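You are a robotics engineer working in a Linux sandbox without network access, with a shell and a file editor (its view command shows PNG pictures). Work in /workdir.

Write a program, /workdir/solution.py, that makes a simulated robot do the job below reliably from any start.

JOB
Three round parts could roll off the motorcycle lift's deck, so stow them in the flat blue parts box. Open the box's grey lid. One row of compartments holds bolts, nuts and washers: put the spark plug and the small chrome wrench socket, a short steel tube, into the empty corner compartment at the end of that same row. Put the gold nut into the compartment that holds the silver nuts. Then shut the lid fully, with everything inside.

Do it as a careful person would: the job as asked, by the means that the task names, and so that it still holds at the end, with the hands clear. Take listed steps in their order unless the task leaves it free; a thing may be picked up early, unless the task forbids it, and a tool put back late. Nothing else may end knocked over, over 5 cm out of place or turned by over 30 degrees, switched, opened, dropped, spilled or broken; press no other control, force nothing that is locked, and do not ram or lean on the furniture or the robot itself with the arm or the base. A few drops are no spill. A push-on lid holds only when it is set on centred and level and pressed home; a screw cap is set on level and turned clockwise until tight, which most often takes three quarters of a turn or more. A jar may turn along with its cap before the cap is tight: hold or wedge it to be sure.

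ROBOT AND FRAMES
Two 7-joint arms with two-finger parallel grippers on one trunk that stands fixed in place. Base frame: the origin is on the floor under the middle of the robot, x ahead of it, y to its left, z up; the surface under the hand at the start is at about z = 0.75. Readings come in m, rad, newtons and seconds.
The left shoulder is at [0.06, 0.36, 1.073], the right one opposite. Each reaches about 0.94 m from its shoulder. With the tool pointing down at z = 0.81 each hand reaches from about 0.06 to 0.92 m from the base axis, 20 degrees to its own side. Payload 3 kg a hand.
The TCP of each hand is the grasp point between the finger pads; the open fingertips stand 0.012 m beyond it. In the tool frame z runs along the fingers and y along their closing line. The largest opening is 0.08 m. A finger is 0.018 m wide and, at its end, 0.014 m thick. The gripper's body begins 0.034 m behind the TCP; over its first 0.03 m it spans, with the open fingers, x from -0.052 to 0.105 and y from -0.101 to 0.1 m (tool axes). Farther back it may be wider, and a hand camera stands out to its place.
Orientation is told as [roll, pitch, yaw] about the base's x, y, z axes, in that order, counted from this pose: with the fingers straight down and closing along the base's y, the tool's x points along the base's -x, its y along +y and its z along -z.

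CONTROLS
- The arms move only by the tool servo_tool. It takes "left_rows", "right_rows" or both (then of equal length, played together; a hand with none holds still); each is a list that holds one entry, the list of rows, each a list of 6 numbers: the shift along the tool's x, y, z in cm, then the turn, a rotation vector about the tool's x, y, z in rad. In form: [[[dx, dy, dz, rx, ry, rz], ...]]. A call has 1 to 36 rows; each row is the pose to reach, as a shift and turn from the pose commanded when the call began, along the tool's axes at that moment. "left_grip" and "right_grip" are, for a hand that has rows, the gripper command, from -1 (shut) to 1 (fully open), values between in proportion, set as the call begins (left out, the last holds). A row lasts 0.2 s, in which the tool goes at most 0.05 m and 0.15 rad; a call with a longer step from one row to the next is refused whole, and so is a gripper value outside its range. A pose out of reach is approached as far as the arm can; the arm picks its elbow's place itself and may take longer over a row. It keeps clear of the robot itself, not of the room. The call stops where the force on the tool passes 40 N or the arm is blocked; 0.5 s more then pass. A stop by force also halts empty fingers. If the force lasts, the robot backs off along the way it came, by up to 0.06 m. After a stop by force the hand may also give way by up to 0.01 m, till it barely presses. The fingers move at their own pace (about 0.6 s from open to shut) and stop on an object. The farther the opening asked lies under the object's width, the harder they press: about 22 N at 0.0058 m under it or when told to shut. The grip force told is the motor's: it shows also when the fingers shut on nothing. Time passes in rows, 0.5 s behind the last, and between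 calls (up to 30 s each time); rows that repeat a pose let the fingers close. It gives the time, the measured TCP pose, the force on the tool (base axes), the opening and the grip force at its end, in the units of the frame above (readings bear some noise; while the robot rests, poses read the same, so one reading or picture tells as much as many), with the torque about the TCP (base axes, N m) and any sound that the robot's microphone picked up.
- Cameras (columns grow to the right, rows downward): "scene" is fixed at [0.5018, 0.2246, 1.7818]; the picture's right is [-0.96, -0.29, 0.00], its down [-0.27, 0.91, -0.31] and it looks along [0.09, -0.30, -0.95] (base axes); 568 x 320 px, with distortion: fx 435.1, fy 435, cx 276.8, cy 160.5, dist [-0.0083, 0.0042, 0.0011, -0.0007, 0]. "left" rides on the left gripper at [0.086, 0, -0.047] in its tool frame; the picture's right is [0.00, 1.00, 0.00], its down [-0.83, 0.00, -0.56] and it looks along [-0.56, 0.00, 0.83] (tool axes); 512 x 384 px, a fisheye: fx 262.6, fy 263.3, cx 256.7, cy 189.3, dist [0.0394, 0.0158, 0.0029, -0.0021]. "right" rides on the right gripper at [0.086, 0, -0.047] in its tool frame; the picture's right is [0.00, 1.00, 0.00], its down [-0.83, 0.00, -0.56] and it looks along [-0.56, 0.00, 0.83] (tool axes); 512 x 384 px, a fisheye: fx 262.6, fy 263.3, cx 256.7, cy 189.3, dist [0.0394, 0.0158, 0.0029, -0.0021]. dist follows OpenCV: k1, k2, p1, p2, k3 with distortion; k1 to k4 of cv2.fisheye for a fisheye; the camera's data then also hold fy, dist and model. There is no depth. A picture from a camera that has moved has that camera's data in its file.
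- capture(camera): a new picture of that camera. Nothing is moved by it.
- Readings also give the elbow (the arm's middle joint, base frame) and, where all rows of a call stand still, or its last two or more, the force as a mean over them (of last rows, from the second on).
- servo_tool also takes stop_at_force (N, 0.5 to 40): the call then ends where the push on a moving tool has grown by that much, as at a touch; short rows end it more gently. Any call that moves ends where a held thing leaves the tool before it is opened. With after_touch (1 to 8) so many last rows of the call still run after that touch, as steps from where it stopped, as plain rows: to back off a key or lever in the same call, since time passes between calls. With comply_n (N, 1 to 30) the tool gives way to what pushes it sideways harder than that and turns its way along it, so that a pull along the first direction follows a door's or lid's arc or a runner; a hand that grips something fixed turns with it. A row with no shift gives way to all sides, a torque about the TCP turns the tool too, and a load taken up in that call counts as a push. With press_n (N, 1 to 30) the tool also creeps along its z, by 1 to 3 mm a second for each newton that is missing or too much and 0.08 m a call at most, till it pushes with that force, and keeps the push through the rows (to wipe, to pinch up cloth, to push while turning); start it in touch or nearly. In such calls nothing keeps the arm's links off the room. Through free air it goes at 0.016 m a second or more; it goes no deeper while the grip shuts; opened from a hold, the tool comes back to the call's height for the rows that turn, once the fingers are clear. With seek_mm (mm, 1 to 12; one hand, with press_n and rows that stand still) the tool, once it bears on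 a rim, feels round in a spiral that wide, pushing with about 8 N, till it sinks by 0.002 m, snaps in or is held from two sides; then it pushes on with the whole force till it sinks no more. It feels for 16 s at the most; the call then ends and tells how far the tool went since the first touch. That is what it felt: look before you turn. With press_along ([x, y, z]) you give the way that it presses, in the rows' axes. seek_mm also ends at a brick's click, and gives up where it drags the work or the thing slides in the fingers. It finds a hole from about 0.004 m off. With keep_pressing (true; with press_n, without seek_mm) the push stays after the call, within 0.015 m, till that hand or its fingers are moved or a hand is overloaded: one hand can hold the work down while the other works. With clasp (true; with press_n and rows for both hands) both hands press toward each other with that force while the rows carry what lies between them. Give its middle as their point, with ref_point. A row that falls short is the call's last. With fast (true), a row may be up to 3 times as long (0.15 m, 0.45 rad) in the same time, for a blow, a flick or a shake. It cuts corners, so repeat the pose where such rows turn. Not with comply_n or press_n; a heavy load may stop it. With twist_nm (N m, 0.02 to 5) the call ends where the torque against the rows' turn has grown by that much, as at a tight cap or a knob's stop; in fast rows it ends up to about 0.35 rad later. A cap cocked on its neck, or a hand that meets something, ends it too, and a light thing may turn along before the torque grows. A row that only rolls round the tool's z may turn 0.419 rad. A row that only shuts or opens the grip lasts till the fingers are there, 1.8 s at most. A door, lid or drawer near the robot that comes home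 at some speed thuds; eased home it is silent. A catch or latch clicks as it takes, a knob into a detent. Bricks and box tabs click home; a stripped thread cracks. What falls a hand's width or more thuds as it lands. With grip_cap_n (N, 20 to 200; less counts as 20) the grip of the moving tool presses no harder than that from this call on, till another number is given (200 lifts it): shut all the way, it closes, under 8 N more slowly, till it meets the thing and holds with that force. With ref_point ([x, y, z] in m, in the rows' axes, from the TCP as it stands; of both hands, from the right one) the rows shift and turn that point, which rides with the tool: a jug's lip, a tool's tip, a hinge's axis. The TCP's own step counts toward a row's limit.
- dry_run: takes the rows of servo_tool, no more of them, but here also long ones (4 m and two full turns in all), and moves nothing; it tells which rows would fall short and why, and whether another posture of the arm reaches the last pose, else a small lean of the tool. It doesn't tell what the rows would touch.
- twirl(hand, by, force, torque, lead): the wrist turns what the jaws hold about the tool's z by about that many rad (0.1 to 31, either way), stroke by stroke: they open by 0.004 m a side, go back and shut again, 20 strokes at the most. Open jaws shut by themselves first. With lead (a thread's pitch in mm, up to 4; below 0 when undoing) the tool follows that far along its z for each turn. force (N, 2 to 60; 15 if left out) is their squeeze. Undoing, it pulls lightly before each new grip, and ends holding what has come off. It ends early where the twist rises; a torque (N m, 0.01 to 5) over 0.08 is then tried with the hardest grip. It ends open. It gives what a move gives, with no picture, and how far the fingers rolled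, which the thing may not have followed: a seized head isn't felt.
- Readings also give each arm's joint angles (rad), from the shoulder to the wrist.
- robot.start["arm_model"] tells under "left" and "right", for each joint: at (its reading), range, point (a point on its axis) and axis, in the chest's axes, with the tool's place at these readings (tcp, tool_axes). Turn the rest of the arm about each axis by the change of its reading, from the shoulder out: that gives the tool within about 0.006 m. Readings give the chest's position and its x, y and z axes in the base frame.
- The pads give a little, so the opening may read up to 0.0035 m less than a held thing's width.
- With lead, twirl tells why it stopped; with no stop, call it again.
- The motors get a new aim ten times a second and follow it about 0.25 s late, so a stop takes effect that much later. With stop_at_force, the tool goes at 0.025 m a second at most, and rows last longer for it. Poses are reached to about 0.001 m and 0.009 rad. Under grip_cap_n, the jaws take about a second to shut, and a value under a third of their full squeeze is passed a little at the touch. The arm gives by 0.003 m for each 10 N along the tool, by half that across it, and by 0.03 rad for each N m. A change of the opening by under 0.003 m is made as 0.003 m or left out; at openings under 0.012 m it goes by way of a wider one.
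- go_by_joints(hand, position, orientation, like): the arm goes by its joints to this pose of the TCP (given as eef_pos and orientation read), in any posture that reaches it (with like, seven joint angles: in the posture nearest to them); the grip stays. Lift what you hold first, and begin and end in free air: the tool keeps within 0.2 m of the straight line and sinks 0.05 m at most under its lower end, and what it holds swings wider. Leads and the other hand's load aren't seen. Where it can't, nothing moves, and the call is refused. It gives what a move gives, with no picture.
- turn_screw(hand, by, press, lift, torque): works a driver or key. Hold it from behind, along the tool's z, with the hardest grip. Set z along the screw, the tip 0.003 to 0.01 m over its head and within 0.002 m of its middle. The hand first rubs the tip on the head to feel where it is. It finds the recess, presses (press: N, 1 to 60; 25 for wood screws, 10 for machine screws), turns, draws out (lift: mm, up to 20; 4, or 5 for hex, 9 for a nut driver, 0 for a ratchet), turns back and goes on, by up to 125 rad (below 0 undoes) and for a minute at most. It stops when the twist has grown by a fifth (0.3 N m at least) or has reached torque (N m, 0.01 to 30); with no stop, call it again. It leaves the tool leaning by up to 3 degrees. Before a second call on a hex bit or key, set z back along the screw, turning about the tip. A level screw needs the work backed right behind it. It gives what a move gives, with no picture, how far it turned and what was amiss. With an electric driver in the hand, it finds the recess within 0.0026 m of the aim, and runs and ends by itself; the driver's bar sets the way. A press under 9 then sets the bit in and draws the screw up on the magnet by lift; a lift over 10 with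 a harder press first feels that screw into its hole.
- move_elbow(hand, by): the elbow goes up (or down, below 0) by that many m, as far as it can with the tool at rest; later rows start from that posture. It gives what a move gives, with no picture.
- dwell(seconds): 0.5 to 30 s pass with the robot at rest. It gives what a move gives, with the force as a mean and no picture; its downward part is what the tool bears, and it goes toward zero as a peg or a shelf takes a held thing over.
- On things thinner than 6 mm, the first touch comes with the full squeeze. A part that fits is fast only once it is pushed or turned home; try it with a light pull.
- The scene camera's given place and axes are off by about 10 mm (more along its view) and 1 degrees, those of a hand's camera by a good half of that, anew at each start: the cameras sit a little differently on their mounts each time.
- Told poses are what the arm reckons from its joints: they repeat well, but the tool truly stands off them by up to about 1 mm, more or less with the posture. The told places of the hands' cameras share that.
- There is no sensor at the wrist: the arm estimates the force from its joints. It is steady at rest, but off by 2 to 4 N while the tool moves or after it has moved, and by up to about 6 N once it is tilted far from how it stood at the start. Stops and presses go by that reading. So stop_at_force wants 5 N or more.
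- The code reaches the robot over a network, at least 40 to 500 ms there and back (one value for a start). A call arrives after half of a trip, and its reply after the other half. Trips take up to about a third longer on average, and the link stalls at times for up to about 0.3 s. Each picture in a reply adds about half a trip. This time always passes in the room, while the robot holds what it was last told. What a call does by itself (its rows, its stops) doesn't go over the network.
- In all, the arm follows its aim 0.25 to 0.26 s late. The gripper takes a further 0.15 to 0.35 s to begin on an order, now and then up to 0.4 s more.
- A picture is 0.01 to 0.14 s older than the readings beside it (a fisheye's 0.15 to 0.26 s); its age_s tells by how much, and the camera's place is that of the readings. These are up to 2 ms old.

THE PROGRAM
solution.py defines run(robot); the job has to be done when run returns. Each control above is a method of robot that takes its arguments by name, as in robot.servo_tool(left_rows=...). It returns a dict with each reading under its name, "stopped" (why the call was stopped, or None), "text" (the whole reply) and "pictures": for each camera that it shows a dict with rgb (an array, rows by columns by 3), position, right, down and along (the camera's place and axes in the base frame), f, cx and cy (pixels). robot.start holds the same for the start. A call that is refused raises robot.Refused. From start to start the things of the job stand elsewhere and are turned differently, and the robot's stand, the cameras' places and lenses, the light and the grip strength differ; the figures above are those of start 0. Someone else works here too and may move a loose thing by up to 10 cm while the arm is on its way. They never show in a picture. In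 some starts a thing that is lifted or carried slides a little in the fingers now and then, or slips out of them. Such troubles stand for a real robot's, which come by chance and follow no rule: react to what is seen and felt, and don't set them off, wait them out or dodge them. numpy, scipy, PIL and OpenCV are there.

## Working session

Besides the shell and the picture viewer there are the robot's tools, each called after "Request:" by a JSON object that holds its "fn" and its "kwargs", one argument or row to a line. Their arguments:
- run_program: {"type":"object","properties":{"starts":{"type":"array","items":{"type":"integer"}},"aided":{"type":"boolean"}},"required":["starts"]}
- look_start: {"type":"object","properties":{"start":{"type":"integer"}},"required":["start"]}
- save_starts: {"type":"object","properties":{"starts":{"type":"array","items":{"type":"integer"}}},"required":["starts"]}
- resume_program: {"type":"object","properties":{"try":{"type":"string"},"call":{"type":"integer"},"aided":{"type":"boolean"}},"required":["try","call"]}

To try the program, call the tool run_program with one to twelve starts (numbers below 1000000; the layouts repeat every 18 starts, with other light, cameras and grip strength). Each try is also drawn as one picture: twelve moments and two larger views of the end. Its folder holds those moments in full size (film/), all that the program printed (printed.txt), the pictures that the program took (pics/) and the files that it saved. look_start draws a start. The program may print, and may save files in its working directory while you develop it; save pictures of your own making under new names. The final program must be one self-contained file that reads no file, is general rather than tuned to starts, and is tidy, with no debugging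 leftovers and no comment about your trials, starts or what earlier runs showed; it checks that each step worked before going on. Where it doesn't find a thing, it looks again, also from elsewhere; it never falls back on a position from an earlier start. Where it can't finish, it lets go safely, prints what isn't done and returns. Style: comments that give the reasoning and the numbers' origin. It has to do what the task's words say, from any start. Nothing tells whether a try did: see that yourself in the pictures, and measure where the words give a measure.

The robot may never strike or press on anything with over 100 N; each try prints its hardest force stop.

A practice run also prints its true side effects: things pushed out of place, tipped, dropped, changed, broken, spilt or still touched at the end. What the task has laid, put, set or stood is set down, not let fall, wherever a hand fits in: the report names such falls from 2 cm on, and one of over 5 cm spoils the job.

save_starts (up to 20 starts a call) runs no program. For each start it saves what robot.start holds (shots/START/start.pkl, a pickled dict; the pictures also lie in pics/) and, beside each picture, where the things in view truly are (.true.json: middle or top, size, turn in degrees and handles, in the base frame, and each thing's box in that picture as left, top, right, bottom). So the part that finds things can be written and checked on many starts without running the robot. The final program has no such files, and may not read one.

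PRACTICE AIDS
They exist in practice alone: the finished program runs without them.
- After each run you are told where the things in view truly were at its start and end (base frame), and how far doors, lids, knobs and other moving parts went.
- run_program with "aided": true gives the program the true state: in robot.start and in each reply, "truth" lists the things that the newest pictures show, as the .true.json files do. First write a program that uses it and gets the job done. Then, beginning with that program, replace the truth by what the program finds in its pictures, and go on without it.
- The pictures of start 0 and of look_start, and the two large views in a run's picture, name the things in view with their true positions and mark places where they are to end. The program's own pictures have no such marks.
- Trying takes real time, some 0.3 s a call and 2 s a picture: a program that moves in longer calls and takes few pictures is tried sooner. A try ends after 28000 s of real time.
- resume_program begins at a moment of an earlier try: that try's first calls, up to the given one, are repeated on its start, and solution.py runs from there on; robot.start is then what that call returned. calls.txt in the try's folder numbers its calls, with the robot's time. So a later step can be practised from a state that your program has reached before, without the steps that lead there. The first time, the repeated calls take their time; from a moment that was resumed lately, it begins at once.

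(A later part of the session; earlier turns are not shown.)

```bash
cd /workdir && cat src/40_parts.py src/50_plan.py
```

```text
# --------------------------------------------------------------------------------- the parts

CELL = 0.001                    # grain of the plans in which parts are looked for


def lightness(rgb):
    """High for white and bare metal, low for the deck, its rust and the blue box."""
    blue = np.maximum(rgb[..., 2] - rgb[..., :2].max(-1), 0)
    return np.log(np.maximum(rgb.min(-1) - blue, 0) + 12)


def goldness(rgb):
    """About 0.3 for brass; near 0 for steel and for rust, whose green is as weak as its blue."""
    return np.clip((rgb[..., :2].min(-1) - rgb[..., 2]) / (rgb[..., 1] + 20) - 0.09, 0, 0.35)


def mosaic(views, centre, reach, z, feature):
    """The views' mean plan of a feature at height z: what lies at that height is sharp in it.

    Returns the plan, each cell's place, and the number of views that show it.
    """
    xs, ys = (middle + np.arange(-reach, reach, CELL) for middle in centre[:2])
    places = grid(xs, ys, [z])[:, :, 0]
    total, weights, count = 0.0, 1e-9, 0
    for view in views:
        image, valid = view.plan(xs, ys, z)
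        values = feature(image)
        if feature is lightness:
            # Against its surroundings, since gloss and exposure change from view to view;
            # clipped, so that one glint cannot outvote the other views.
            coarse = cv2.resize(values, None, fx=0.125, fy=0.125, interpolation=cv2.INTER_AREA)
            values = np.clip(values - cv2.resize(cv2.medianBlur(coarse, 5), values.shape[::-1]), -0.4, 0.8)
        weight = valid / np.linalg.norm(places - view.eye, axis=-1)
        total, weights, count = total + weight * values, weights + weight, count + valid
    return (total / weights).astype(np.float32), places, count


def offsets(half, angle=0.0):
    """A square of plan cells as coordinates along and across the given direction."""
    square = grid(*[np.arange(-half, half + 1) * CELL] * 2)
    return square @ heading(angle)[:2], square @ heading(angle + np.pi / 2)[:2]


def soft(inside):
    """A template's cover of each cell, from the cell's signed distance inside its outline."""
    return np.clip(0.5 + inside / (1.5 * CELL), 0, 1)


def likeness(plan, template, window):
    """Correlation with the template inside the window; faint patterns count for less."""
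    window = (window / window.sum()).astype(np.float32)
    template = template - (template * window).sum()
    template = template / np.sqrt((template ** 2 * window).sum())
    spread = cv2.filter2D(plan * plan, -1, window) - cv2.filter2D(plan, -1, window) ** 2
    return cv2.filter2D(plan, -1, (template * window).astype(np.float32)) / np.sqrt(np.maximum(spread, 0) + 0.05 ** 2)


def rod_scores(plan, sections, span):
    """For each direction up to span: a row of sections given by start, end, radius and shade."""
    length, width = np.abs(np.array(sections)[:, :2]).max(), np.array(sections)[:, 2].max()
    for angle in np.arange(0, span, 6) * DEG:
        along, across = offsets(int(length / CELL) + 9, angle)
        template = sum(shade * soft(np.minimum(radius - np.abs(across), np.minimum(along - start, end - along)))
                       for start, end, radius, shade in sections)
        yield angle, likeness(plan, template, (np.abs(along) < length + 0.005) & (np.abs(across) < width + 0.0045))


def plug_scores(plan):
    """The dark thread, the steel shell, the tapering white insulator and the terminal."""
    return rod_scores(plan, ((-0.042, -0.022, 0.007, 0.15), (-0.022, -0.005, 0.0098, 1), (-0.005, 0.014, 0.0058, 1),
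                             (0.014, 0.031, 0.005, 1), (0.031, 0.041, 0.0025, 1)), 360)


def lying_socket_scores(plan):
    return rod_scores(plan, ((-0.014, 0.014, 0.0085, 1),), 180)


def upright_nut_scores(plan):
    return rod_scores(plan, ((-0.0105, 0.0105, 0.006, 1),), 180)


def nut_scores(plan, flats=0.019):
    """For each direction of a pair of flats: a hexagon round a dark hole."""
    for angle in np.arange(0, 60, 5) * DEG:
        out = np.max([np.abs(offsets(16, angle + k * 60 * DEG)[0]) for k in range(3)], 0)
        template = soft(np.minimum(flats / 2 - out, np.hypot(*offsets(16)) - 0.24 * flats))
        yield angle, likeness(plan, template, out < flats / 2 + 0.005)


def washer_scores(plan):
    radius = np.hypot(*offsets(16))
    yield 0.0, likeness(plan, soft(np.minimum(0.0103 - radius, radius - 0.0052)), radius < 0.015)


def socket_scores(plan):
    """The rim of a standing tube: lighter than what lies round it in nearly all of 12 sectors."""
    along, across = offsets(15)
    radius, bearing = np.hypot(along, across), np.arctan2(across, along)
    rim, hole, around = (np.exp(-0.5 * ((radius - at) / 0.0008) ** 2) for at in (0.008, 0.005, 0.0112))
    sectors = []
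    for middle in np.arange(0, 360, 30) * DEG:
        sector = np.maximum(np.cos(bearing - middle) - np.cos(30 * DEG), 0)
        rings = [ring * sector / (ring * sector).sum() for ring in (rim, hole, around)]
        sectors.append(cv2.filter2D(plan, -1, (rings[0] - 0.3 * rings[1] - 0.7 * rings[2]).astype(np.float32)))
    yield 0.0, np.sort(sectors, 0)[1:7].mean(0)


def best_match(views, centre, reach, z, feature, scores, allowed=None, least_views=1):
    """The place, direction and score of the best match within reach of centre."""
    plan, places, count = mosaic(views, centre, reach + 0.05, z, feature)
    valid = (count >= least_views) & (np.linalg.norm(places[..., :2] - centre[:2], axis=-1) < reach)
    if allowed is not None:
        valid &= allowed(places)
    angles, maps = zip(*scores(plan))
    top = np.where(valid, np.max(maps, 0), -1)
    i, j = np.unravel_index(top.argmax(), top.shape)
    k = int(np.argmax([fit[i, j] for fit in maps]))
    place, angle = places[i, j].copy(), angles[k]
    if top[i, j] > 0:
        between = peak_offset(*maps[k][i - 1:i + 2, j]), peak_offset(*maps[k][i, j - 1:j + 2])
        place[:2] += CELL * np.clip(between, -1, 1)
        if len(angles) > 1:
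            over_angle = np.array([fit[i - 2:i + 3, j - 2:j + 3].max() for fit in maps])
            angle += angles[1] * np.clip(peak_offset(*np.roll(over_angle, 1 - k)[:3]), -1, 1)
    return place, angle, float(top[i, j])


def metal_in(views, box, cell):
    """The plan cells of a compartment that are not blue, as x and y in the box's axes."""
    plan, places, _ = mosaic(views, box.world(cell), 0.07, DECK + 0.011, lambda rgb: blueness(rgb) < 0.08)
    local = box.local(places[plan > 0.4])[:, :2]
    return local[(np.abs(local - cell[:2]) < (0.034, 0.046)).all(1)]


def read_compartments(views, box):
    """The middles of the empty corner compartment and of the silver nuts' one; None if unclear."""
    # A single washer covers 250 square mm.
    filled = np.array([[len(metal_in(views, box, box.cell(column, row))) * CELL ** 2 > 120e-6 for row in range(2)]
                       for column in range(4)])
    row = int(filled.sum(0).argmax())
    corners = [column for column in (0, 3) if not filled[column, row]]
    if filled[:, row].sum() != 3 or not corners:
        return None

    def nuts_over_washers(cell):
        # The silver nuts are 17 mm across and 9 mm high; the washers are rounder, wider and flat.
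        nuts, washers = (best_match(views, box.world(cell), 0.04, DECK + z, lightness, scores)[2]
                         for z, scores in ((0.013, lambda plan: nut_scores(plan, 0.017)), (0.0055, washer_scores)))
        return nuts + 2 * min(nuts - washers, 0)

    cells = [box.cell(column, row) for column in np.flatnonzero(filled[:, row])]
    return box.cell(corners[0], row), max(cells, key=nuts_over_washers)


# ----------------------------------------------------------------------- grips and set-downs

class Form:
    """A part in one way of lying: how it looks and where it is held. Heights count from its support."""

    def __init__(self, name, feature, scores, seen_at, sure, balls, hold, depth, sides):
        self.name = name
        self.feature, self.scores = feature, scores
        self.seen_at, self.sure = seen_at, sure     # height of the pattern; score that nothing else reaches
        self.shape = np.array(balls)                # along its direction, height, radius
        self.hold, self.depth = hold, depth         # along and height of the held point; its tool z
        self.sides = sides                          # the hand's yaw in degrees from its direction; width there
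        self.length = np.ptp(self.shape[:, 0]) + 2 * self.shape[0, 2]


# The plug is held by its steel shell, the standing socket by its upper half, so that the fingers
# stay over the plug, and the nut with the very tips, which must reach into a narrow compartment.
# After a slip the socket mostly lies on its side, and the nut may stand on one of its flats.
FORMS = (
    Form(PLUG, lightness, plug_scores, 0.0105, 0.62,
         [(s, 0.009, 0.0105 if -0.025 < s < -0.005 else 0.007) for s in np.linspace(-0.034, 0.034, 11)],
         (-0.014, 0.010), 0.005, {0: 0.02}),
    Form(SOCKET, lightness, socket_scores, 0.028, 0.24, [(0, z, 0.0095) for z in (0.005, 0.014, 0.023)],
         (0.0, 0.021), 0.005, dict.fromkeys(range(0, 180, 30), 0.0175)),
    Form(SOCKET, lightness, lying_socket_scores, 0.011, 0.7, [(s, 0.009, 0.009) for s in (-0.006, 0.0, 0.006)],
         (0.0, 0.009), 0.005, {0: 0.0175, 90: 0.027}),
    Form(NUT, goldness, nut_scores, 0.010, 0.42, [(0, 0.005, 0.011)],
         (0.0, 0.005), 0.008, dict.fromkeys((30, 90, 150), 0.0185)),
    Form(NUT, goldness, upright_nut_scores, 0.013, 0.5, [(0, 0.0095, 0.011)],
         (0.0, 0.0095), 0.006, {0: 0.0095}),
)


class Sighting:
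    """A part's form, the point of its support under its middle, and its direction."""

    def __init__(self, form, foot, angle):
        self.form, self.foot, self.angle = form, foot, angle
        self.centres, self.radii = self.point(*form.shape[:, :2].T), form.shape[:, 2]

    def point(self, along, height):
        return self.foot + np.multiply.outer(along, heading(self.angle)) + np.multiply.outer(height, UP)

    def distance(self, points):
        return (np.linalg.norm(points[..., None, :] - self.centres, axis=-1) - self.radii).min(-1)


class Grip:
    """A way to take a sighted part: the fingers lean about their closing line only."""

    def __init__(self, seen, yaw, lean, width, gap, aside=0.0):
        self.seen, self.lean, self.width, self.gap = seen, lean, width, gap
        # The fingertips' lowest corner stays 1.5 mm over the support.
        height = seen.form.hold[1] - 0.0015 - 0.009 * abs(np.sin(lean)) - aside * np.sin(lean)
        depth = max(seen.form.depth, TIP - height / np.cos(lean))
        self.pose = leaning(seen.point(*seen.form.hold), yaw, lean, yaw, (aside, 0, depth))
        self.in_hand = (seen.centres - self.pose[:3]) @ axes_of(self.pose)

    def centres(self, pose):
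        return pose[:3] + self.in_hand @ axes_of(pose).T

    def at(self, foot, yaw, lean):
        """The hand's pose that holds the part over foot, as low as if it rested there."""
        pose = leaning(np.zeros(3), yaw, lean, yaw)
        centres = self.centres(pose)
        lowest = centres[:, 2].min() - self.seen.form.shape[:, 1].min()
        return shifted(pose, foot - np.r_[centres[:, :2].mean(0), lowest])


def apart(points, others):
    """Each point's distance from the nearest of these sighted parts."""
    return np.min([np.ones(points.shape[:-1]), *(other.distance(points) for other in others)], 0)


def hand_room(pose, gap, box, others=()):
    """How far the hand stays from the box and from other parts; the palm also from the deck."""
    fingers, palm = hand_skin(pose, gap)
    skin = np.vstack([fingers, palm])
    return min(box.clearance(skin), palm[:, 2].min() - DECK - 0.01, apart(skin, others).min())


def grips(seen, box, others):
    """Ways to take the part without touching anything else, the most forgiving first, with costs."""
    ways = []
    for side, width in seen.form.sides.items():
        lowest = (seen.angle + (side + 60) * DEG) % np.pi - 60 * DEG
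        for yaw in np.arange(lowest, 200 * DEG, np.pi):         # the wrist's range
            # Against a wall the part may have to sit off the middle of the pads.
            for lean, play, aside in grid(np.arange(-36, 37, 12) * DEG, [0.026, 0.01], [0, -0.005, 0.005]).reshape(-1, 3):
                grip = Grip(seen, yaw, lean, width, width + play, aside)
                room = hand_room(grip.pose, grip.gap, box, others)
                if room > 0.001:
                    ways.append((abs(lean) + 0.1 * abs(yaw - 45 * DEG) + 150 * max(0.008 - room, 0)
                                 + 10 * (0.026 - play) + 100 * abs(aside), grip))
    return sorted(ways, key=lambda way: way[0])


def best_set_down(grip, box, cell, others, hardware, reachable):
    """Where to let go in the compartment: cost, the hand's pose, and the part's fall from there; or None."""
    name, radii = grip.seen.form.name, grip.seen.radii
    # Rows of: place from the compartment's middle, fall, the hand's yaw and lean.
    if name == PLUG:
        # It fits only lengthwise, and the fingers beside it only in the middle.
        ways = grid([0.0], [0.0], [0.0005], [90 * DEG], [grip.lean, grip.lean / 2, 0.0])
    elif name == SOCKET:
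        ways = grid([-0.024, -0.021, 0.0, 0.021, 0.024], [-0.018, -0.009, 0.0, 0.009, 0.018], [0.0005, 0.01, 0.018, 0.03],
                    [0.0, 180 * DEG], [grip.lean, 0.0])
    else:
        # This far out the hand must lean forward, and only turned about does its camera then
        # clear the walls. The fingertips stay over the 9 mm of the silver nuts.
        ways = grid(np.arange(-0.026, -0.007, 0.003), [-0.018, -0.015, 0.015], [0.011, 0.014, 0.017, 0.025, 0.038],
                    [180 * DEG], np.arange(-45, -9, 5) * DEG)
    x, y, fall, yaw, lean = ways.reshape(-1, 5).T
    # A part should come to lie beside what is there already, and keep its attitude if it is long.
    crowding = np.maximum(0.012 - hardware.query(cell[:2] + np.c_[x, y])[0], 0)
    costs = 60 * (fall + crowding) + 0.1 * yaw + 0.2 * np.abs(lean) + 2 * (name != NUT) * np.abs(lean - grip.lean) - x
    best = None
    for k in np.argsort(costs):
        if best is not None and costs[k] >= best[0]:
            break
        pose = grip.at(box.world(cell + [x[k], y[k], fall[k]]), box.yaw + yaw[k], lean[k])
        if reachable(pose):
            centres = grip.centres(pose)
            room = min(hand_room(pose, grip.width + 0.007, box, others), box.clearance(centres) - radii.max(),
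                       (apart(centres, others) - radii).min())
            cost = costs[k] + 60 * max(0.005 - room, 0)
            if room > 0.002 and (best is None or cost < best[0]):
                best = cost, pose, fall[k]
    return best
```

```bash
cd /workdir && cat src/60_job.py
```

```text
# ----------------------------------------------------------------------------------- the job

class Job:
    PARK = leaning([0.45, 0.5, 1.25], 0.0)      # the left hand, out of the right one's way and view
    ARM_ROOM = 0.012                            # the arm keeps this far from the can and the frame
    CARRY = RIM + 0.011                         # just over the walls, so that a part that slips falls little
    OPEN_DECK = (-0.2, -0.2, 0.0)               # middle of the free deck, in the box's axes

    def __init__(self, robot):
        self.link = Link(robot)
        self.right, self.left = Arm(self.link, "right"), Arm(self.link, "left")
        self.mount = np.zeros(6)
        self.box = self.can = self.grip = None
        self.frame = np.zeros((0, 3))
        self.hardware = None    # points of what the box held to begin with, in its axes
        self.cells = {}         # part's name: middle of its compartment
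        self.seen = {}          # part's name: its newest sighting

    # ---- getting about and looking

    def clear(self, poses):
        """Whether the right arm reaches these poses and stays off the can and the frame, or draws away."""
        now, least = self.right.room(poses, self.can, self.frame)
        return least > min(self.ARM_ROOM, now - 0.002)

    def free(self, poses, gap):
        """Whether, besides, the hand stays off the box."""
        if self.box is not None:
            margin = min(0.001, hand_room(self.right.aim, gap, self.box) - 0.0005)
            if any(hand_room(pose, gap, self.box) < margin for pose in blend(self.right.aim, poses, 0.02, 0.2)):
                return False
        return self.clear(poses)

    def route(self, goal, gap=FULL_GAP, then=()):
        """A free way to goal and on: straight, or higher up, or round by the open deck.

        Both ends lie at least as high as the walls, and so over everything loose.
        """
        start = self.right.aim
        up, over = (at_height(pose, max(pose[2], DECK + 0.1)) for pose in (start, goal))
        ways = [[goal], [up, over, goal]]
        if self.box is not None:
            middle = leaning(self.box.world(self.OPEN_DECK) + 0.15 * UP, (start[5] + goal[5]) / 2)
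            ways += [[middle, over, goal], [up, middle, over, goal]]
        return next((way for way in ways if self.free([*way, *then], gap)), None)

    def go(self, way, gap=FULL_GAP):
        """Follow a route. False if there is none, or if the arm is stopped and has gone back."""
        for k, pose in enumerate(way or ()):
            start, last = self.right.aim, k == len(way) - 1
            if (last or np.abs(pose - start).max() > 0.002) and not self.right.move([pose], gap, rest=2 * last):
                self.right.move([start], step=0.02)
                return False
        return way is not None

    def look(self):
        picture = self.link.call("capture", camera="right")["pictures"]["right"]
        return View(picture, self.mount, self.right.gap)

    def route_to_look(self, eye, yaw, lean):
        """A route that brings the lens to eye; the hand leans outward as far as reach and room demand."""
        outward = np.arctan2(*(eye - self.right.shoulder)[1::-1]) + 25 * DEG
        for more in np.arange(0, 31, 10) * DEG:
            axes = axes_of(leaning(eye, 0.0, more, outward)) @ TOOL_DOWN @ axes_of(leaning(eye, yaw, lean, yaw))
            way = self.route(pose_of(eye, axes, yaw, LENS))
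            if way is not None:
                return way
        return None

    def look_from(self, eyes):
        """Views from rows of the lens's place, yaw and lean, as far as they can be reached."""
        return [self.look() for eye in eyes if self.go(self.route_to_look(*eye))]

    def look_round(self, rows, shift=(0.0, 0.0, 0.0)):
        """Views from rows of the lens's place in the box's axes, then yaw and lean in degrees."""
        return self.look_from([(self.box.world(np.add(row[:3], shift)), self.box.yaw + row[3] * DEG, row[4] * DEG)
                               for row in rows])

    def look_at_deck(self, attempt=0):
        # Some views are turned against each other and some only shifted: it takes both to tell
        # the camera's shift on its bracket from its turn. Each new attempt sees other glints.
        return self.look_round([(-0.28, -0.13, 0.25, -40, -10), (-0.3, -0.1, 0.31, 0, -15),
                                (-0.28, -0.32, 0.27, 0, -10), (-0.33, -0.3, 0.25, 80, -5),
                                (-0.1, -0.29, 0.24, 90, 0)], attempt * np.array([0.03, 0.025, -0.02]))

    def look_into_box(self):
        """Views of the open box, whose place is fitted anew; none if they do not show it."""
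        for _ in range(2):
            views = self.look_round([(-0.125, -0.17, 0.22, 60, -5), (-0.18, -0.07, 0.2, 0, 0),
                                     (-0.07, -0.03, 0.24, -50, -5)])
            before = self.box
            if self.refit_box(views, shut=False) and np.linalg.norm(self.box.centre - before.centre) < 0.03:
                return views
        return []

    def look_closely(self, place):
        """Two views from near by, apart enough to tell a standing tube from a flat washer.

        Beside the can or the frame the hand has to come from another side, or stay farther back.
        """
        yaw = np.clip(self.right.aim[5] / DEG, 0, 90)
        rows = [(yaw + 20, 0.17, 0.035), (yaw - 20, 0.135, 0.06)]
        rows += [(yaw, 0.16, back) for back in (0.06, 0.12) for yaw in (0, -40, 40, 80, 120, 160)]
        views = []
        for yaw, height, back in rows:
            eye = np.r_[place[:2], DECK + height] - back * heading(yaw * DEG)
            if len(views) < 2 and all(np.linalg.norm(view.eye - eye) > 0.035 for view in views):
                views += self.look_from([(eye, yaw * DEG, 0.0)])
        return views

    def refit_box(self, views, shut):
        """Fit the box where it stood, or else wherever these views show it."""
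        box = fit_box(views, self.box, shut)
        guess = guess_box(views) if box is None and views else None
        if guess is not None:
            box = fit_box(views, guess, shut)
        self.box = box or self.box
        return box is not None

    def survey(self):
        """Find the can and the box, set the camera right, and note where the parts seem to be."""
        self.left.move([self.PARK])
        views = []
        for eye in ([0.46, -0.13, 1.2], [0.38, 0.0, 1.25], [0.5, -0.22, 1.25]):     # all well over the can
            views += self.look_from([(np.array(eye), 0.0, -12 * DEG)])
            self.can, self.box = find_can(views), guess_box(views)
            if self.can is not None and self.box is not None:
                break
        if self.box is None:
            raise Unfinished("the box is not to be seen")
        self.frame = self.box.frame()
        for attempt in range(3):
            views += self.look_at_deck(attempt)
            if calibrate(views, self.box.world(self.OPEN_DECK)[:2]) < 0.001 and self.refit_box(views, shut=True):
                break
        else:
            raise Unfinished("the views do not agree about the box")
        self.frame, self.can = self.box.frame(), find_can(views)
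        for name in PARTS:
            self.seen[name] = self.match(name, views, self.box.world(self.OPEN_DECK), 0.3)[0]

    # ---- the lid

    def under_lid(self, angle, x, radius, over, roll, depth=TIP):
        """The right hand with a point of its lower, open finger's pad at this point of the lid's arc.

        Rolled toward the hinge, the finger is a ramp under the lid's rim and the palm stays clear.
        Angles are in degrees here. The hand is also pitched forward a little, for reach.
        """
        axes = self.box.axes @ turn([roll * DEG, 0, 0]) @ turn([0, -np.interp(angle, [23, 30], [12, 15]) * DEG, 0])
        return pose_of(self.box.on_lid(angle * DEG, x, radius, over), axes @ TOOL_DOWN, 0.0, (0, -FULL_GAP / 2, depth))

    def behind_lid(self, angle):
        """The left hand's shut fingertips against the lid's outside, well along from the right hand."""
        point = self.box.on_lid(angle * DEG, 0.04, 0.2, LID_THICK + 0.009)
        return leaning(point, self.box.yaw, 65 * DEG, self.box.yaw - 75 * DEG, (0, 0, TIP))

    def left_arc(self, start, end):
        return [self.behind_lid(angle) for angle in np.linspace(start, end, 7)]

    def lift_lid(self):
        """Raise the lid by its tab, push it past upright, and let the left hand ease it to its stop."""
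        tab = [self.under_lid(angle, -0.012, 0.224, -0.013, 45) for angle in (0, 5, 10, 15, 20)]
        front = shifted(tab[0], self.box.axes @ [0, -0.025, 0])
        # The tab stands out only 8 mm, so once there is a gap the finger goes in under the lid,
        # which rides some 3 degrees lower than its tip. It then works toward the near corner,
        # to stay within the arm's reach.
        rim = [self.under_lid(angle, *(np.interp(angle, [25, 70], span) for span in
                                       ((-0.012, -0.12), (0.205, 0.2), (-0.013, -0.005))), 50)
               for angle in np.linspace(23, 98, 12)]
        if not (self.go(self.route(shifted(front, 0.06 * UP))) and self.clear([front, *tab, *rim])):
            raise Unfinished("the lid's tab is out of reach")
        # Past 93 degrees the lid would fall open; the left fingertips wait there to take it.
        self.left.move([self.behind_lid(135), self.behind_lid(98)], gap=0.0)
        if (self.right.move([front], step=0.02) and self.right.move(tab[:1], step=0.01, stop_at_force=8)
                and self.right.move(tab[1:2], step=0.002) and self.right.move([*tab[2:], rim[0]], step=0.008)
                and self.right.move(rim[1:-1], step=0.015)):
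            self.right.move(rim[-1:], step=0.005)
        self.left.move(self.left_arc(98, 120), step=0.006)
        self.left.move([self.behind_lid(135), self.PARK])
        self.right.move([shifted(self.right.aim, self.box.axes @ [0, -0.12, 0.01])])

    def open_lid(self):
        """Open the box and see which compartment is which."""
        for attempt in range(3):
            self.lift_lid()
            views = self.look_into_box()
            cells = read_compartments(views, self.box) if views else None
            if cells is not None:
                self.cells = {PLUG: cells[0], SOCKET: cells[0], NUT: cells[1]}
                self.hardware = cKDTree(np.vstack([metal_in(views, self.box, self.box.cell(*cell))
                                                   for cell in np.ndindex(4, 2)]))
                return
            self.refit_box(self.look_at_deck(attempt), shut=True)
        raise Unfinished("the lid did not open, or the compartments cannot be told apart")

    def lower_lid(self):
        """The left hand tips the lid over onto the right one's finger, which eases it down.

        The pad grips the lid better than the box grips the deck, so nothing may slide: the rim
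        stays on the middle of a steep pad, and runs off it only in the last degrees.
        """
        arc = [self.under_lid(angle, -0.12, LID_LENGTH, 0.0, 38, 0.002) for angle in np.linspace(68, 3.5, 14)]
        if not (self.go(self.route(shifted(arc[0], self.box.axes @ [0, -0.06, 0])))
                and self.clear(arc) and self.right.move(arc[:1])):
            raise Unfinished("the lid is out of reach")
        tipped = (self.left.move([self.behind_lid(135), self.behind_lid(120)], gap=0.0)
                  and self.left.move(self.left_arc(120, 73), step=0.006))
        self.left.move([self.behind_lid(100)] * tipped + [self.behind_lid(135), self.PARK])
        self.right.move(arc[1:-1], step=0.012)
        self.right.move([arc[-1], shifted(arc[-1], self.box.axes @ [0, -0.014, 0])], step=0.002)
        self.right.move([shifted(arc[-1], self.box.axes @ by) for by in ([0, -0.04, 0], [0, -0.04, 0.08])], step=0.02)

    def press_lid(self):
        """Press the lid home at its tab. Returns how far it then stands proud; far below 0, it is not there."""
        yaw = self.box.yaw + 15 * DEG
        # Leant for reach, the shut fingers touch with one edge of their tips.
        home = leaning(self.box.on_lid(0, -0.01, 0.2, LID_THICK), yaw, 25 * DEG, yaw, (0.009, 0, TIP))
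        self.right.move([shifted(home, 0.06 * UP)], gap=0.0)
        self.right.move([shifted(home, 0.015 * UP)], step=0.01, stop_at_force=8)
        for force in (14, 28):
            # The arm yields 0.3 mm a newton. After the stop it gives way till it barely presses,
            # so that it reads where the lid rests.
            self.right.move([shifted(home, -(0.004 + 0.0003 * force) * UP)], step=0.002, stop_at_force=force)
            proud = self.right.pose[2] - home[2]
            self.right.move([shifted(self.right.aim, 0.012 * UP)], step=0.01)
            if proud < 0.002:
                break
        self.right.move([shifted(home, 0.15 * UP)])
        return proud

    def shut_lid(self):
        views = self.look_into_box()
        for name in PARTS:
            seen, sureness = self.match(name, views, self.seen[name].foot, 0.05, inside=True)
            if sureness < 0.8 or not self.box.holds(self.cells[name], seen.foot):
                self.stow(name)
        for _ in range(2):
            self.lower_lid()
            proud = self.press_lid()
            if proud >= 0.002:
                raise Unfinished(f"the lid stands {1000 * proud:.0f} mm proud")
            if proud > -0.006:
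                return
            self.look_into_box()
        raise Unfinished("the lid did not come down")

    # ---- the parts

    def others(self, name):
        return [seen for other, seen in self.seen.items() if other != name]

    def match(self, name, views, centre, reach, inside=False, but=(), forms=FORMS):
        """The best sighting of a part on the deck or inside the box; over 1, its sureness is beyond doubt."""
        def allowed(places):
            valid = self.box.outside(places) < -0.005 if inside else self.box.outside(places) > 0.005
            if self.can is not None:
                valid &= np.linalg.norm(places[..., :2] - self.can, axis=-1) > 0.05     # its foot is gold
            for place in but:
                valid &= np.linalg.norm(places[..., :2] - place[:2], axis=-1) > 0.02
            if name == SOCKET:      # a piece of the plug, a washer or a bolt could pass for it
                valid &= self.seen[PLUG].distance(places) > 0.005
            if inside and name != NUT:
                valid &= self.hardware.query(self.box.local(places)[..., :2])[0] > 0.008
            return valid

        support = DECK + FLOOR * inside
        best = self.seen.get(name), -np.inf
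        for form in (form for form in forms if form.name == name and views):
            place, angle, score = best_match(views, centre, reach, support + form.seen_at, form.feature,
                                             form.scores, allowed, min(len(views), 2))
            if score / form.sure > best[1]:
                best = Sighting(form, np.r_[place[:2], support], angle), score / form.sure
        return best

    def places_to_look(self, name):
        """Places and search radii: where a part should be; then, twice over, the whole deck and the box."""
        place = self.seen[name].foot
        yield place, 0.06 if self.box.outside(place) < 0 else 0.12
        for attempt in range(2):
            views, tried = self.look_at_deck(attempt), []
            for _ in range(2):
                seen, sureness = self.match(name, views, self.box.world(self.OPEN_DECK), 0.33, but=tried)
                tried.append(seen.foot)
                if sureness > 0.7:
                    yield seen.foot, 0.05
            yield self.box.centre, 0.2

    def locate(self, name):
        """A fresh sighting that is beyond doubt."""
        for place, reach in self.places_to_look(name):
            inside = self.box.outside(place) < 0
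            views = self.look_into_box() if inside else self.look_closely(place)
            seen, sureness = self.match(name, views, place, reach, inside)
            if sureness > 1:
                self.seen[name] = seen
                return seen
        raise Unfinished(f"the {name} is not to be found")

    def set_down(self, grip, box):
        name = grip.seen.form.name
        return best_set_down(grip, box, self.cells[name], self.others(name), self.hardware,
                             lambda pose: self.right.stretch(pose) < Arm.STRETCH)

    @staticmethod
    def hover(grip):
        return at_height(grip.pose, DECK + RIM + 0.025)

    def choose_grip(self, seen):
        """The grip that is free and cheapest, counting the set-down that it allows, and the route to it."""
        best, ends, limit = (np.inf, None, None), {}, np.inf
        for cost, grip in grips(seen, self.box, self.others(seen.form.name)):
            if cost > min(best[0], limit):
                break
            key = np.round(np.r_[grip.in_hand.ravel(), grip.width] / 0.002).astype(int).tobytes()
            if key not in ends:
                ends[key] = self.set_down(grip, self.box)
            if ends[key] is not None and cost + ends[key][0] < best[0]:
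                way = self.route(self.hover(grip), grip.gap, then=[grip.pose])
                if way is not None:
                    best, limit = (cost + ends[key][0], grip, way), min(limit, cost + 0.8)
        return best[1:]

    def holding(self):
        return self.grip is not None and self.right.gap > self.grip.width / 2

    def take(self, seen):
        """Grip the part. False if it is no longer there or the fingers find something else."""
        grip, way = self.choose_grip(seen)
        if grip is None:
            raise Unfinished(f"there is no safe way to take the {seen.form.name}")
        if not self.go(way, grip.gap):
            return False
        # Things get moved about here, so the last look comes right before the fingers go down.
        # A single slanting view places a long part less well than a short one.
        again, sureness = self.match(seen.form.name, [self.look()], seen.foot, 0.015, seen.foot[2] > DECK, forms=[seen.form])
        if sureness < 0.7 or np.linalg.norm(again.foot - seen.foot) > 0.004 + 0.08 * seen.form.length:
            return False
        self.right.move([grip.pose], step=0.005, stop_at_force=6)
        if self.right.aim[2] - grip.pose[2] < 0.004:
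            self.right.move([self.right.aim], gap=0.0, rest=3)
            if abs(self.right.gap - grip.width) < 0.0045:
                self.grip = grip
                return True
            self.right.move([self.right.aim], gap=grip.gap, rest=2)
        self.right.move([self.hover(grip)], step=0.02)
        return False

    def way_round(self, up, before, over):
        """A free way that keeps off the box till its front wall, so that a slip spares the other hardware."""
        ways = [[before]] + [[np.r_[self.box.world(via)[:2], (up + before)[2:] / 2], before]
                             for via in ((-0.2, -0.16, 0.0), (-0.25, -0.25, 0.0))]
        ways.sort(key=lambda way: self.box.outside(np.array(blend(up, way, 0.01, 1.0))[:, :3]).min() < 0.005)
        return next((way for way in ways if self.free([up, *way, over], self.right.gap)), None)

    def carry(self):
        """Bring the held part to its compartment and set it down there, unless it is lost on the way."""
        grip, name = self.grip, self.grip.seen.form.name
        _, end, fall = self.set_down(grip, self.box)
        up = shifted(self.right.aim, (DECK + self.CARRY - grip.seen.foot[2]) * UP)
        over = shifted(end, (self.CARRY - FLOOR - fall) * UP)
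        before = shifted(over, self.box.axes @ [0, -0.1, 0])
        way = self.way_round(up, before, over)
        if way is None:
            raise Unfinished(f"there is no safe way to carry the {name}")
        passed = [self.right.aim]
        for poses, options in (([up], dict(step=0.012, rest=1)), (way, dict(step=0.02, rest=1)),
                               ([over], dict(step=0.005, stop_at_force=10))):
            if not (self.right.move(poses, **options) and self.holding()):
                break
            passed += poses
        else:
            self.right.move([end], step=0.005, stop_at_force=6)
            if self.right.aim[2] - end[2] < 0.02:
                return self.release()
        # Held up on the way, the part has slid in the fingers and met a wall: back, for a new grip.
        if self.holding():
            self.right.move(passed[:0:-1], step=0.015)
        return self.let_go()

    def release(self):
        """Open the fingers a little, note where the part should now be, and lift the hand clear."""
        if self.grip is not None:
            seen, middle = self.grip.seen, self.grip.centres(self.right.aim).mean(0)
            self.seen[seen.form.name] = Sighting(seen.form, np.r_[middle[:2], DECK], seen.angle)
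        if self.holding():
            self.right.move([self.right.aim], gap=self.right.gap + 0.008, rest=3)
        self.grip = None
        if self.right.aim[2] < DECK + 0.1:
            self.right.move([at_height(self.right.aim, DECK + 0.1)], step=0.015)

    def let_go(self):
        """Set down whatever is still held, right where the hand is."""
        if self.holding():
            self.right.move([at_height(self.right.aim, self.grip.pose[2])], step=0.005, stop_at_force=6)
        self.release()

    def stow(self, name):
        """Take the part to its compartment till it is seen to lie there."""
        tries = 0
        while not self.box.holds(self.cells[name], self.locate(name).foot):
            tries += 1
            if tries > 8:
                raise Unfinished(f"the {name} did not get into its compartment")
            if self.take(self.seen[name]):
                self.carry()

    def draw_box_near(self):
        """Slide the box toward the shoulder if the nut could otherwise only be dropped in from high up."""
        toward = unit((self.right.shoulder - self.box.centre) * [1, 1, 0])
        grip = Grip(self.seen[NUT], 0.0, 24 * DEG, 0.019, FULL_GAP)
        for length in np.arange(0, 0.041, 0.01):        # it must end under 5 cm from where it stood
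            end = self.set_down(grip, Box(*(self.box.centre + (length - 0.003) * toward)[:2], self.box.yaw))
            if end is not None and end[2] < 0.015:
                break
        if length == 0:
            return
        # Pinched in line with its middle, the box follows without turning.
        for y, lean in grid([-0.055, -0.03, -0.08], [0, 12 * DEG, 24 * DEG]).reshape(-1, 2):
            wall = self.box.world([WALL / 2 - BOX_HALF[0], y, RIM - 0.006])
            pinch = leaning(wall, self.box.yaw + 90 * DEG, lean, self.box.yaw + 90 * DEG, (0, 0, 0.006))
            end, above = shifted(pinch, length * toward), shifted(pinch, 0.04 * UP)
            if (apart(hand_skin(pinch, 0.02)[0], self.seen.values()).min() > 0.002
                    and self.clear([above, pinch, end]) and self.go(self.route(above, 0.02), 0.02)):
                if self.right.move([pinch], step=0.005, stop_at_force=6):
                    self.right.move([pinch], gap=0.0, rest=3)
                    self.right.move([end], step=0.004, stop_at_force=15)
                    moved = (self.right.aim - pinch)[:3] * [1, 1, 0]
                    self.box = Box(*(self.box.centre + moved)[:2], self.box.yaw)
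                    for name in (PLUG, SOCKET):
                        seen = self.seen[name]
                        self.seen[name] = Sighting(seen.form, seen.foot + moved, seen.angle)
                    self.right.move([self.right.aim], gap=0.016, rest=3)
                self.right.move([shifted(self.right.aim, 0.05 * UP)], step=0.02)
                self.look_into_box()
                return


def run(robot):
    job = Job(robot)
    steps = [("find the box", job.survey),
             ("open the lid", job.open_lid),
             ("stow the spark plug", lambda: job.stow(PLUG)),
             ("stow the socket", lambda: job.stow(SOCKET)),
             ("bring the nuts' compartment within reach", job.draw_box_near),
             ("stow the gold nut", lambda: job.stow(NUT)),
             ("shut the lid", job.shut_lid)]
    for done, (_, step) in enumerate(steps):
        try:
            step()
        except (Unfinished, robot.Refused) as trouble:
            job.let_go()
            print(f"Stopped: {trouble}. Not done: {', '.join(name for name, _ in steps[done:])}.")
            return
    print("The three parts are in their compartments and the lid is shut.")
```

```bash
cd /workdir && cat dev/hook.py dev/fault.py dev/ld.py dev/t24.py dev/t26.py dev/t23.py dev/sm.sh dev/lg.sh dev/ed.py
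```

```text
# ---- development hook (not part of the final program)
import pickle as _pk, builtins as _bi, sys as _sys, traceback as _tb, time as _tm
np.set_printoptions(suppress=True, linewidth=200, precision=4)
_LOG = open('log.txt', 'w'); _REC = []; _N = [0]; _LAST = {}; _JOB = []; _KEYS = set()
def print(*a):
    _bi.print(*a, file=_LOG, flush=True)
    if isinstance(a[0], str) and a[0].startswith(('Stopped', 'The three', '!')): _bi.print(*a)
_call = Link.call
def _logged(self, control, **kw):
    r = _call(self, control, **kw); _N[0] += 1
    f = _sys._getframe(1); who = []
    while f and len(who) < 3:
        if f.f_code.co_name not in ('move', '<genexpr>', '<lambda>', 'look', 'look_round', '<listcomp>'): who.append(f.f_code.co_name)
        f = f.f_back
    side = 'left' if 'left_rows' in kw else 'right'; s = self.state
    snd = [l for l in r['text'].split('\n') if any(w in l for w in ('sound', 'hear', 'click', 'thud'))] + [k for k in r if k not in _KEYS and _N[0] > 12]; _KEYS.update(r)
    print(f"  [{_N[0]}] t={s.get('time')} {control[:5]} {side[0]} {'<'.join(who)} p={np.round(s[side+'_eef_pos'],4)} gap={s[side+'_finger_gap']} F={np.round(s[side+'_wrist_force'],1)}", r.get('stopped') or '', snd or '')
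    for t in r.get('truth', []):
        v = (t.get('centre') or t.get('top'), t.get('now'), t.get('yaw'), t.get('tilt'))
        if t['name'] in ('assortment box lid','assortment box','spark plug','socket','axle nut','brake cleaner can') and _LAST.get(t['name']) != v: print('      truth', t['name'], *[x for x in v if x is not None])
        _LAST[t['name']] = v
    if control == 'capture':
        j = _JOB[0]
        _REC.append(dict(n=_N[0], tag='<'.join(who), pic=r['pictures'][kw['camera']], truth=r.get('truth', []), gap=s['right_finger_gap'], mount=j.mount,
                         box=None if j.box is None else (*j.box.centre[:2], j.box.yaw)))
    return r
Link.call = _logged
_init = Job.__init__
def _init2(self, robot): _init(self, robot); _JOB[:] = [self]
Job.__init__ = _init2
_fit = fit_box
def fit_box(views, box, shut):
    b = _fit(views, box, shut); print('fit', shut, None if b is None else (b.centre[:2].round(4), round(b.yaw / DEG, 2))); return b
_match = Job.match
def _match2(self, name, views, centre, reach, inside=False, but=(), forms=FORMS):
    s, sc = _match(self, name, views, centre, reach, inside, but, forms); print('match', name, 'form', FORMS.index(s.form), len(views), reach, inside, s.foot, round(s.angle / DEG), 'sureness', round(sc, 2)); return s, sc
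Job.match = _match2
_choose = Job.choose_grip
def _choose2(self, seen):
    t = _tm.process_time(); g, way = _choose(self, seen)
    if g is not None:
        e = self.set_down(g, self.box)
        print('grip yaw', round(g.pose[5] / DEG), 'lean', round(g.lean / DEG), 'w', g.width, 'gap', round(g.gap, 3), 'inhand', g.in_hand.mean(0).round(3), 'end', (self.box.local(g.centres(e[1]).mean(0)) - self.cells[seen.form.name]).round(3), round(e[1][5] / DEG), 'fall', e[2], 'cpu', round(_tm.process_time() - t, 1))
    return g, way
Job.choose_grip = _choose2
_press = Job.press_lid
def _press2(self):
    p = _press(self); print('proud', p); return p
Job.press_lid = _press2
_run = run
def run(robot):
    try: (globals().get('dev_run') or _run)(robot)
    except Exception: print('!', _tb.format_exc())
    finally: _pk.dump(_REC, open('data.pkl', 'wb'))

# ---- development only: make parts fall, to exercise the recovery
_rng = np.random.default_rng()
_FAULTS = {PLUG: 2, SOCKET: 4, NUT: 3}
_LEGS = [0, 0, 0, 1, 2]
_carry = Job.carry
def _carry2(self):
    name = self.grip.seen.form.name
    if _FAULTS[name] <= 0: return _carry(self)
    _FAULTS[name] -= 1
    leg, n, move = _rng.choice(_LEGS), [0], self.right.move
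    def faulty(poses, **o):
        n[0] += 1
        if n[0] - 1 != leg: return move(poses, **o)
        path = blend(self.right.aim, poses, 0.01, 0.1)
        p = path[-1] if leg == 0 else path[int(_rng.integers(len(path)))]
        move(path[:1 + next(i for i, q in enumerate(path) if q is p)][::3] + [p], step=0.03)
        for lean in _rng.permutation([-30, -20, 20, 30]):
            q = leaning(p[:3], p[5], lean * DEG, p[5])
            if self.free([q], 0.03): move([q]); break
        move([self.right.aim], gap=0.032, rest=3); move([self.right.aim], gap=0.0, rest=3)
        print('FAULT', name, 'leg', leg, self.box.local(p[:3]))
        return False
    self.right.move = faulty
    try: return _carry(self)
    finally: del self.right.move
Job.carry = _carry2
import sys,glob,pickle,time,numpy as np,cv2
np.set_printoptions(suppress=True,linewidth=170)
for f in sorted(glob.glob('/workdir/src/*.py')): exec(compile(open(f).read(),f,'exec'))
def T(rec,name):
    for t in rec['truth']:
        if t['name']==name: return t
def anyT(D,name):
    for r in D:
        t=T(r,name)
        if t: return t
def datasets():
    M=pickle.load(open('/workdir/dev/mounts.pkl','rb'))
    for f in sorted(M):
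        D=pickle.load(open(f,'rb')); yield f[8:].split('/')[0],D,[View(r['pic'],M[f]) for r in D]
def show(rows,name='v.png',gamma=0.7):
    W=max(len(r) for r in rows); z=np.zeros_like(rows[0][0])
    im=np.vstack([np.hstack(list(r)+[z]*(W-len(r))) for r in rows])
    cv2.imwrite('/workdir/dev/'+name,(255*(np.clip(im,0,255)/255)**gamma)[...,::-1].astype(np.uint8))
class Fake:
    def __init__(s,n): s.start=pickle.load(open(f'/workdir/shots/{n}/start.pkl','rb'))
LAY={0:(.803,.096),1:(.753,.046),2:(.853,.095),4:(.753,.095),5:(.803,.146),12:(.853,.046),14:(.803,.045),15:(.753,.146)}
def boxpts(x,y,z,st=0.004):
    g=[np.linspace(a,b,max(2,int(np.ceil((b-a)/st))+1)) for a,b in (x,y,z)]
    P=np.stack(np.meshgrid(*g,indexing='ij'),-1).reshape(-1,3)
    on=(np.isclose(P[:,0],x[0])|np.isclose(P[:,0],x[1])|np.isclose(P[:,1],y[0])|np.isclose(P[:,1],y[1])|np.isclose(P[:,2],z[0])|np.isclose(P[:,2],z[1]))
    return P[on]
def handparts(g):
    f=boxpts((-.009,.009),(0,.014),(-.034,.012),.003); f[:,1]+=g/2+np.interp(f[:,2],[-.025,-.008],[.012,0])
    return f*[1,-1,1],f,np.vstack([boxpts((-.02,.02),(-.101,.101),(-.05,-.034),.008),boxpts((-.03,.03),(-.101,.101),(-.1,-.05),.01),boxpts((-.052,-.02),(-.03,.03),(-.06,-.044),.008),boxpts((.075,.105),(-.017,.017),(-.08,-.042),.008)])
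def lidframe(P,al):  # P box-local -> x, r (toward free edge), w (above underside)
    d=P-HINGE; return np.stack([d[...,0],-d[...,1]*np.cos(al)+d[...,2]*np.sin(al),d[...,1]*np.sin(al)+d[...,2]*np.cos(al)],-1)
def lidclear(P,al):
    q=np.abs(lidframe(P,al)-[0,.1115,.007])-[.168,.1115,.007]
    return (np.linalg.norm(np.maximum(q,0),axis=1)+np.minimum(q.max(1),0)).min()
def restangle(P):
    d=P-HINGE; r=np.hypot(d[:,1],d[:,2]); a=np.arctan2(d[:,2],-d[:,1])
    ins=(np.abs(d[:,0])<.168)&(r<.223); sk=(np.abs(d[:,0])>.164)|(r>.219)
    return (a-np.where(sk,0,.008/r))[ins].max() if ins.any() else -1
def rundata(run):
    D=pickle.load(open(glob.glob(f'/workdir/runs/{run}*/data.pkl')[0],'rb'))
    return D,[View(r['pic'],r['mount'],r['gap']) for r in D]
exec(open('/workdir/dev/ld.py').read())
import itertools
def groups(run):
    D,V=rundata(run); out=[]
    for k,g in itertools.groupby(enumerate(zip(D,V)),key=lambda a:a[1][0]['tag']):
        g=[x[1] for x in g]; cur=[g[0]]
        for a in g[1:]:
            if a[0]['n']-cur[-1][0]['n']>4: out.append((k,cur)); cur=[]
            cur.append(a)
        out.append((k,cur))
    return out
def scores2(segs,hw=0.014,hl=0.047):
    def f(plan):
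        for angle in np.arange(0, 360, 6) * DEG:
            along, across = offsets(50, angle)
            template = sum(shade * soft(np.minimum(radius - np.abs(across), np.minimum(along - start, end - along))) for start, end, radius, shade in segs)
            yield angle, likeness(plan, template, (np.abs(along) < hl) & (np.abs(across) < hw))
    return f
if __name__=='__main__':
  VAR={'old':((-0.022,-0.006,0.009,0.8),(-0.006,0.031,0.006,1.0),(0.031,0.041,0.003,0.7)),
     'b':((-0.022,-0.005,0.0098,0.8),(-0.005,0.014,0.0058,1.0),(0.014,0.031,0.005,1.0),(0.031,0.041,0.0025,0.7)),
     'c':((-0.022,-0.005,0.0098,1.0),(-0.005,0.014,0.0058,1.0),(0.014,0.031,0.005,1.0),(0.031,0.041,0.0025,1.0))}
  R={}
  for run in sorted(glob.glob('/workdir/runs/01[123]*')):
    run=run.split('/')[-1]+'/'
    try: G=groups(run[:-1]) if not run.endswith('start1/') else None
    except Exception as e: print(e); continue
    if G is None: continue
    for tag,g in G:
        t=[T(r,'spark plug') for r,v in g]; t=[x for x in t if x]
        if not t: continue
        c=np.array(t[0]['centre']); inside=c[2]>0.761; V=[v for r,v in g]
        kind='box' if inside and 'look_into_box' in tag else 'close' if not inside and 'closely' in tag and g[0][0]['n']<36 else 'last' if not inside and tag.startswith('take') and g[0][0]['n']<40 else None
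        if kind is None: continue
        plan,places,count=mosaic(V,c,0.09,DECK+0.0105+FLOOR*inside,lightness)
        for name,segs in VAR.items():
            A,M=zip(*scores2(segs)(plan)); A=np.array(A); M=np.array(M)
            near=np.linalg.norm(places[...,:2]-c[:2],axis=-1)<0.035
            ok=np.abs(A-90*DEG)<0.5; m=np.where(near,M[ok].max(0),-1); i=np.unravel_index(m.argmax(),m.shape)
            R.setdefault((kind,name),[]).append((m.max(),m.max()-M[np.abs(A-270*DEG)<0.5].max(0)[near].max(),1000*(places[i][1]-c[1])))
  for k in sorted(R):
    a=np.array(R[k]); print(k,len(a),'score',a[:,0].min().round(2),a[:,0].mean().round(2),'margin',a[:,1].min().round(3),a[:,1].mean().round(3),'dy',a[:,2].min().round(1),a[:,2].max().round(1))
__name__='x'
exec(open('/workdir/dev/t24.py').read())
__name__='__main__'
from scipy.spatial import cKDTree
from multiprocessing import Pool
def gold2(rgb): return np.clip((np.minimum(rgb[..., 1], rgb[..., 0]) - rgb[..., 2]) / (rgb[..., 1] + 20)-0.12, 0, 0.3)
F={'sock':('socket',lightness,socket_scores,.028),'lying':('socket',lightness,lying_socket_scores,.011),'nut':('axle nut',goldness,nut_scores,.010),'nut2':('axle nut',gold2,nut_scores,.010),'edge':('axle nut',goldness,upright_nut_scores,.013),'edge2':('axle nut',gold2,upright_nut_scores,.013)}
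def one(run):
    R={}; last={}; hw=None
    for tag,g in groups(run):
        V=[v for r,v in g]
        for r,v in g:
            for t in r['truth']: last[t['name']]=t
        if g[-1][0]['box'] is None: continue
        box=Box(*g[-1][0]['box'])
        if 'look_into_box' in tag: kind='box'; c=box.centre; reach=.2
        elif 'closely' in tag and len(g)==2: kind='close'; c=V[1].on_level(np.array([256.,60]),DECK); reach=.12
        elif 'look_at_deck' in tag: kind='wide'; c=box.world([-.2,-.2,0]); reach=.3
        else: continue
        if kind=='box' and hw is None: hw=cKDTree(np.vstack([metal_in(V,box,box.cell(i,j)) for i in range(4) for j in range(2)]))
        for name,(tn,feat,sc,z) in F.items():
            plan,places,count=mosaic(V,c,reach+.05,DECK+z+FLOOR*(kind=='box'),feat)
            top=np.max([m for a,m in sc(plan)],0)
            valid=(count>=2)&(np.linalg.norm(places[...,:2]-c[:2],axis=-1)<reach)&((box.outside(places)<-.005) if kind=='box' else (box.outside(places)>.005))
            if feat is lightness:
                if kind=='box': valid&=hw.query(box.local(places)[...,:2])[0]>.008
                p=np.array(last['spark plug']['centre']); valid&=~((np.abs(places[...,0]-p[0])<.014)&(np.abs(places[...,1]-p[1])<.046))
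            t=last[tn]; d=np.linalg.norm(places[...,:2]-t['centre'][:2],axis=-1)
            if (valid&(d<.003)).any():
                m=np.where(valid&(d<.02),top,-1); i=np.unravel_index(m.argmax(),m.shape)
                R.setdefault((name,kind,'flat' if t['tilt']<10 else 'tilt' if t['tilt']<70 else 'side'),[]).append((m.max(),run,d[i]))
            m=np.where(valid&(d>.02),top,-1); i=np.unravel_index(m.argmax(),m.shape)
            R.setdefault((name,kind,'~other'),[]).append((m.max(),run,box.local(places[i])[:2].round(2)))
    return R
import sys
runs=[r.split('/')[-1] for a in sys.argv[1:] for r in sorted(glob.glob(f'/workdir/runs/{a}*')) if not r.endswith('start1')]
R={}
for r in Pool(2).map(one,runs):
    for k in r: R.setdefault(k,[]).extend(r[k])
for k in sorted(R):
    a=np.array([x[0] for x in R[k]])
    print(*k,len(a),np.percentile(a,[0,10,50,90,100]).round(2),*(max(R[k],key=lambda x:x[0])[1:] if k[2]=='~other' else [min(R[k])[1],round(1000*max(x[2] for x in R[k]),1)]))
exec(open('/workdir/dev/ld.py').read())
rows=[]
for run in ['013_start22','013_start29']:
    D,V=rundata(run); row=[]
    for r,v in zip(D,V):
        t=T(r,'socket')
        if t is None or r['n']<63: continue
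        c=np.array(t.get('centre') or t['top'])
        if not v.shows(v.pixels(c)) or np.linalg.norm(c-v.eye)>0.33: continue
        xs=c[0]+np.arange(-0.03,0.03,0.0004); ys=c[1]+np.arange(-0.03,0.03,0.0004)
        im,valid=v.plan(xs,ys,c[2]); row.append(im)
        print(run,r['n'],r['tag'][:30],round(np.linalg.norm(c-v.eye),2))
    print(t)
    rows.append(row[:10])
show(rows,gamma=0.8)
#!/bin/bash
# sm.sh run : decisions only
grep -v "go<\|captu\|lift_lid\|lower_lid\|press_lid\|draw_box\|faulty\|truth \(assort\|brake\)\|^fit False (" /workdir/runs/$1/log.txt | awk '/^  \[/{ if ($0 !~ /stopped|heard/) next } /truth/{t=$0; next} {if (t!="" && ($0 ~ /^match|^FAULT/)) {print t; t=""} print}' | sed 's/np.float64//; s/array//; s/  */ /g; s/sureness //; s/False/F/; s/True/T/; s/(right hand): //' | cut -c1-${W:-130}
#!/bin/bash
# lg.sh run [from-call] [to-call]
awk -v a=${2:-0} -v b=${3:-9999} '{ if (match($0,/^  \[[0-9]+\]/)) n=substr($0,4,RLENGTH-4)+0; if (n>=a && n<=b) print }' /workdir/runs/$1*/log.txt | grep -v "go<look_from\|captu" | grep -v "truth \(steel\|paint\|wire\|spray\|flange\|hex\|short\|assortment box [sn]\)" | sed 's/<run//g; s/servo //; s/np.float64//; s/array//; s/assortment //; s/stopped in row/STOP/; s/  */ /g' | cut -c1-${W:-150}
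def edit(f,*pairs):
    s=open('/workdir/'+f).read()
    for a,b in zip(pairs[::2],pairs[1::2]):
        assert a in s,a
        s=s.replace(a,b)
    open('/workdir/'+f,'w').write(s)
def cut(f,a,b,new):
    s=open('/workdir/'+f).read(); i=s.index(a); j=s.index(b,i) if b else len(s)
    open('/workdir/'+f,'w').write(s[:i]+new+s[j:])
```

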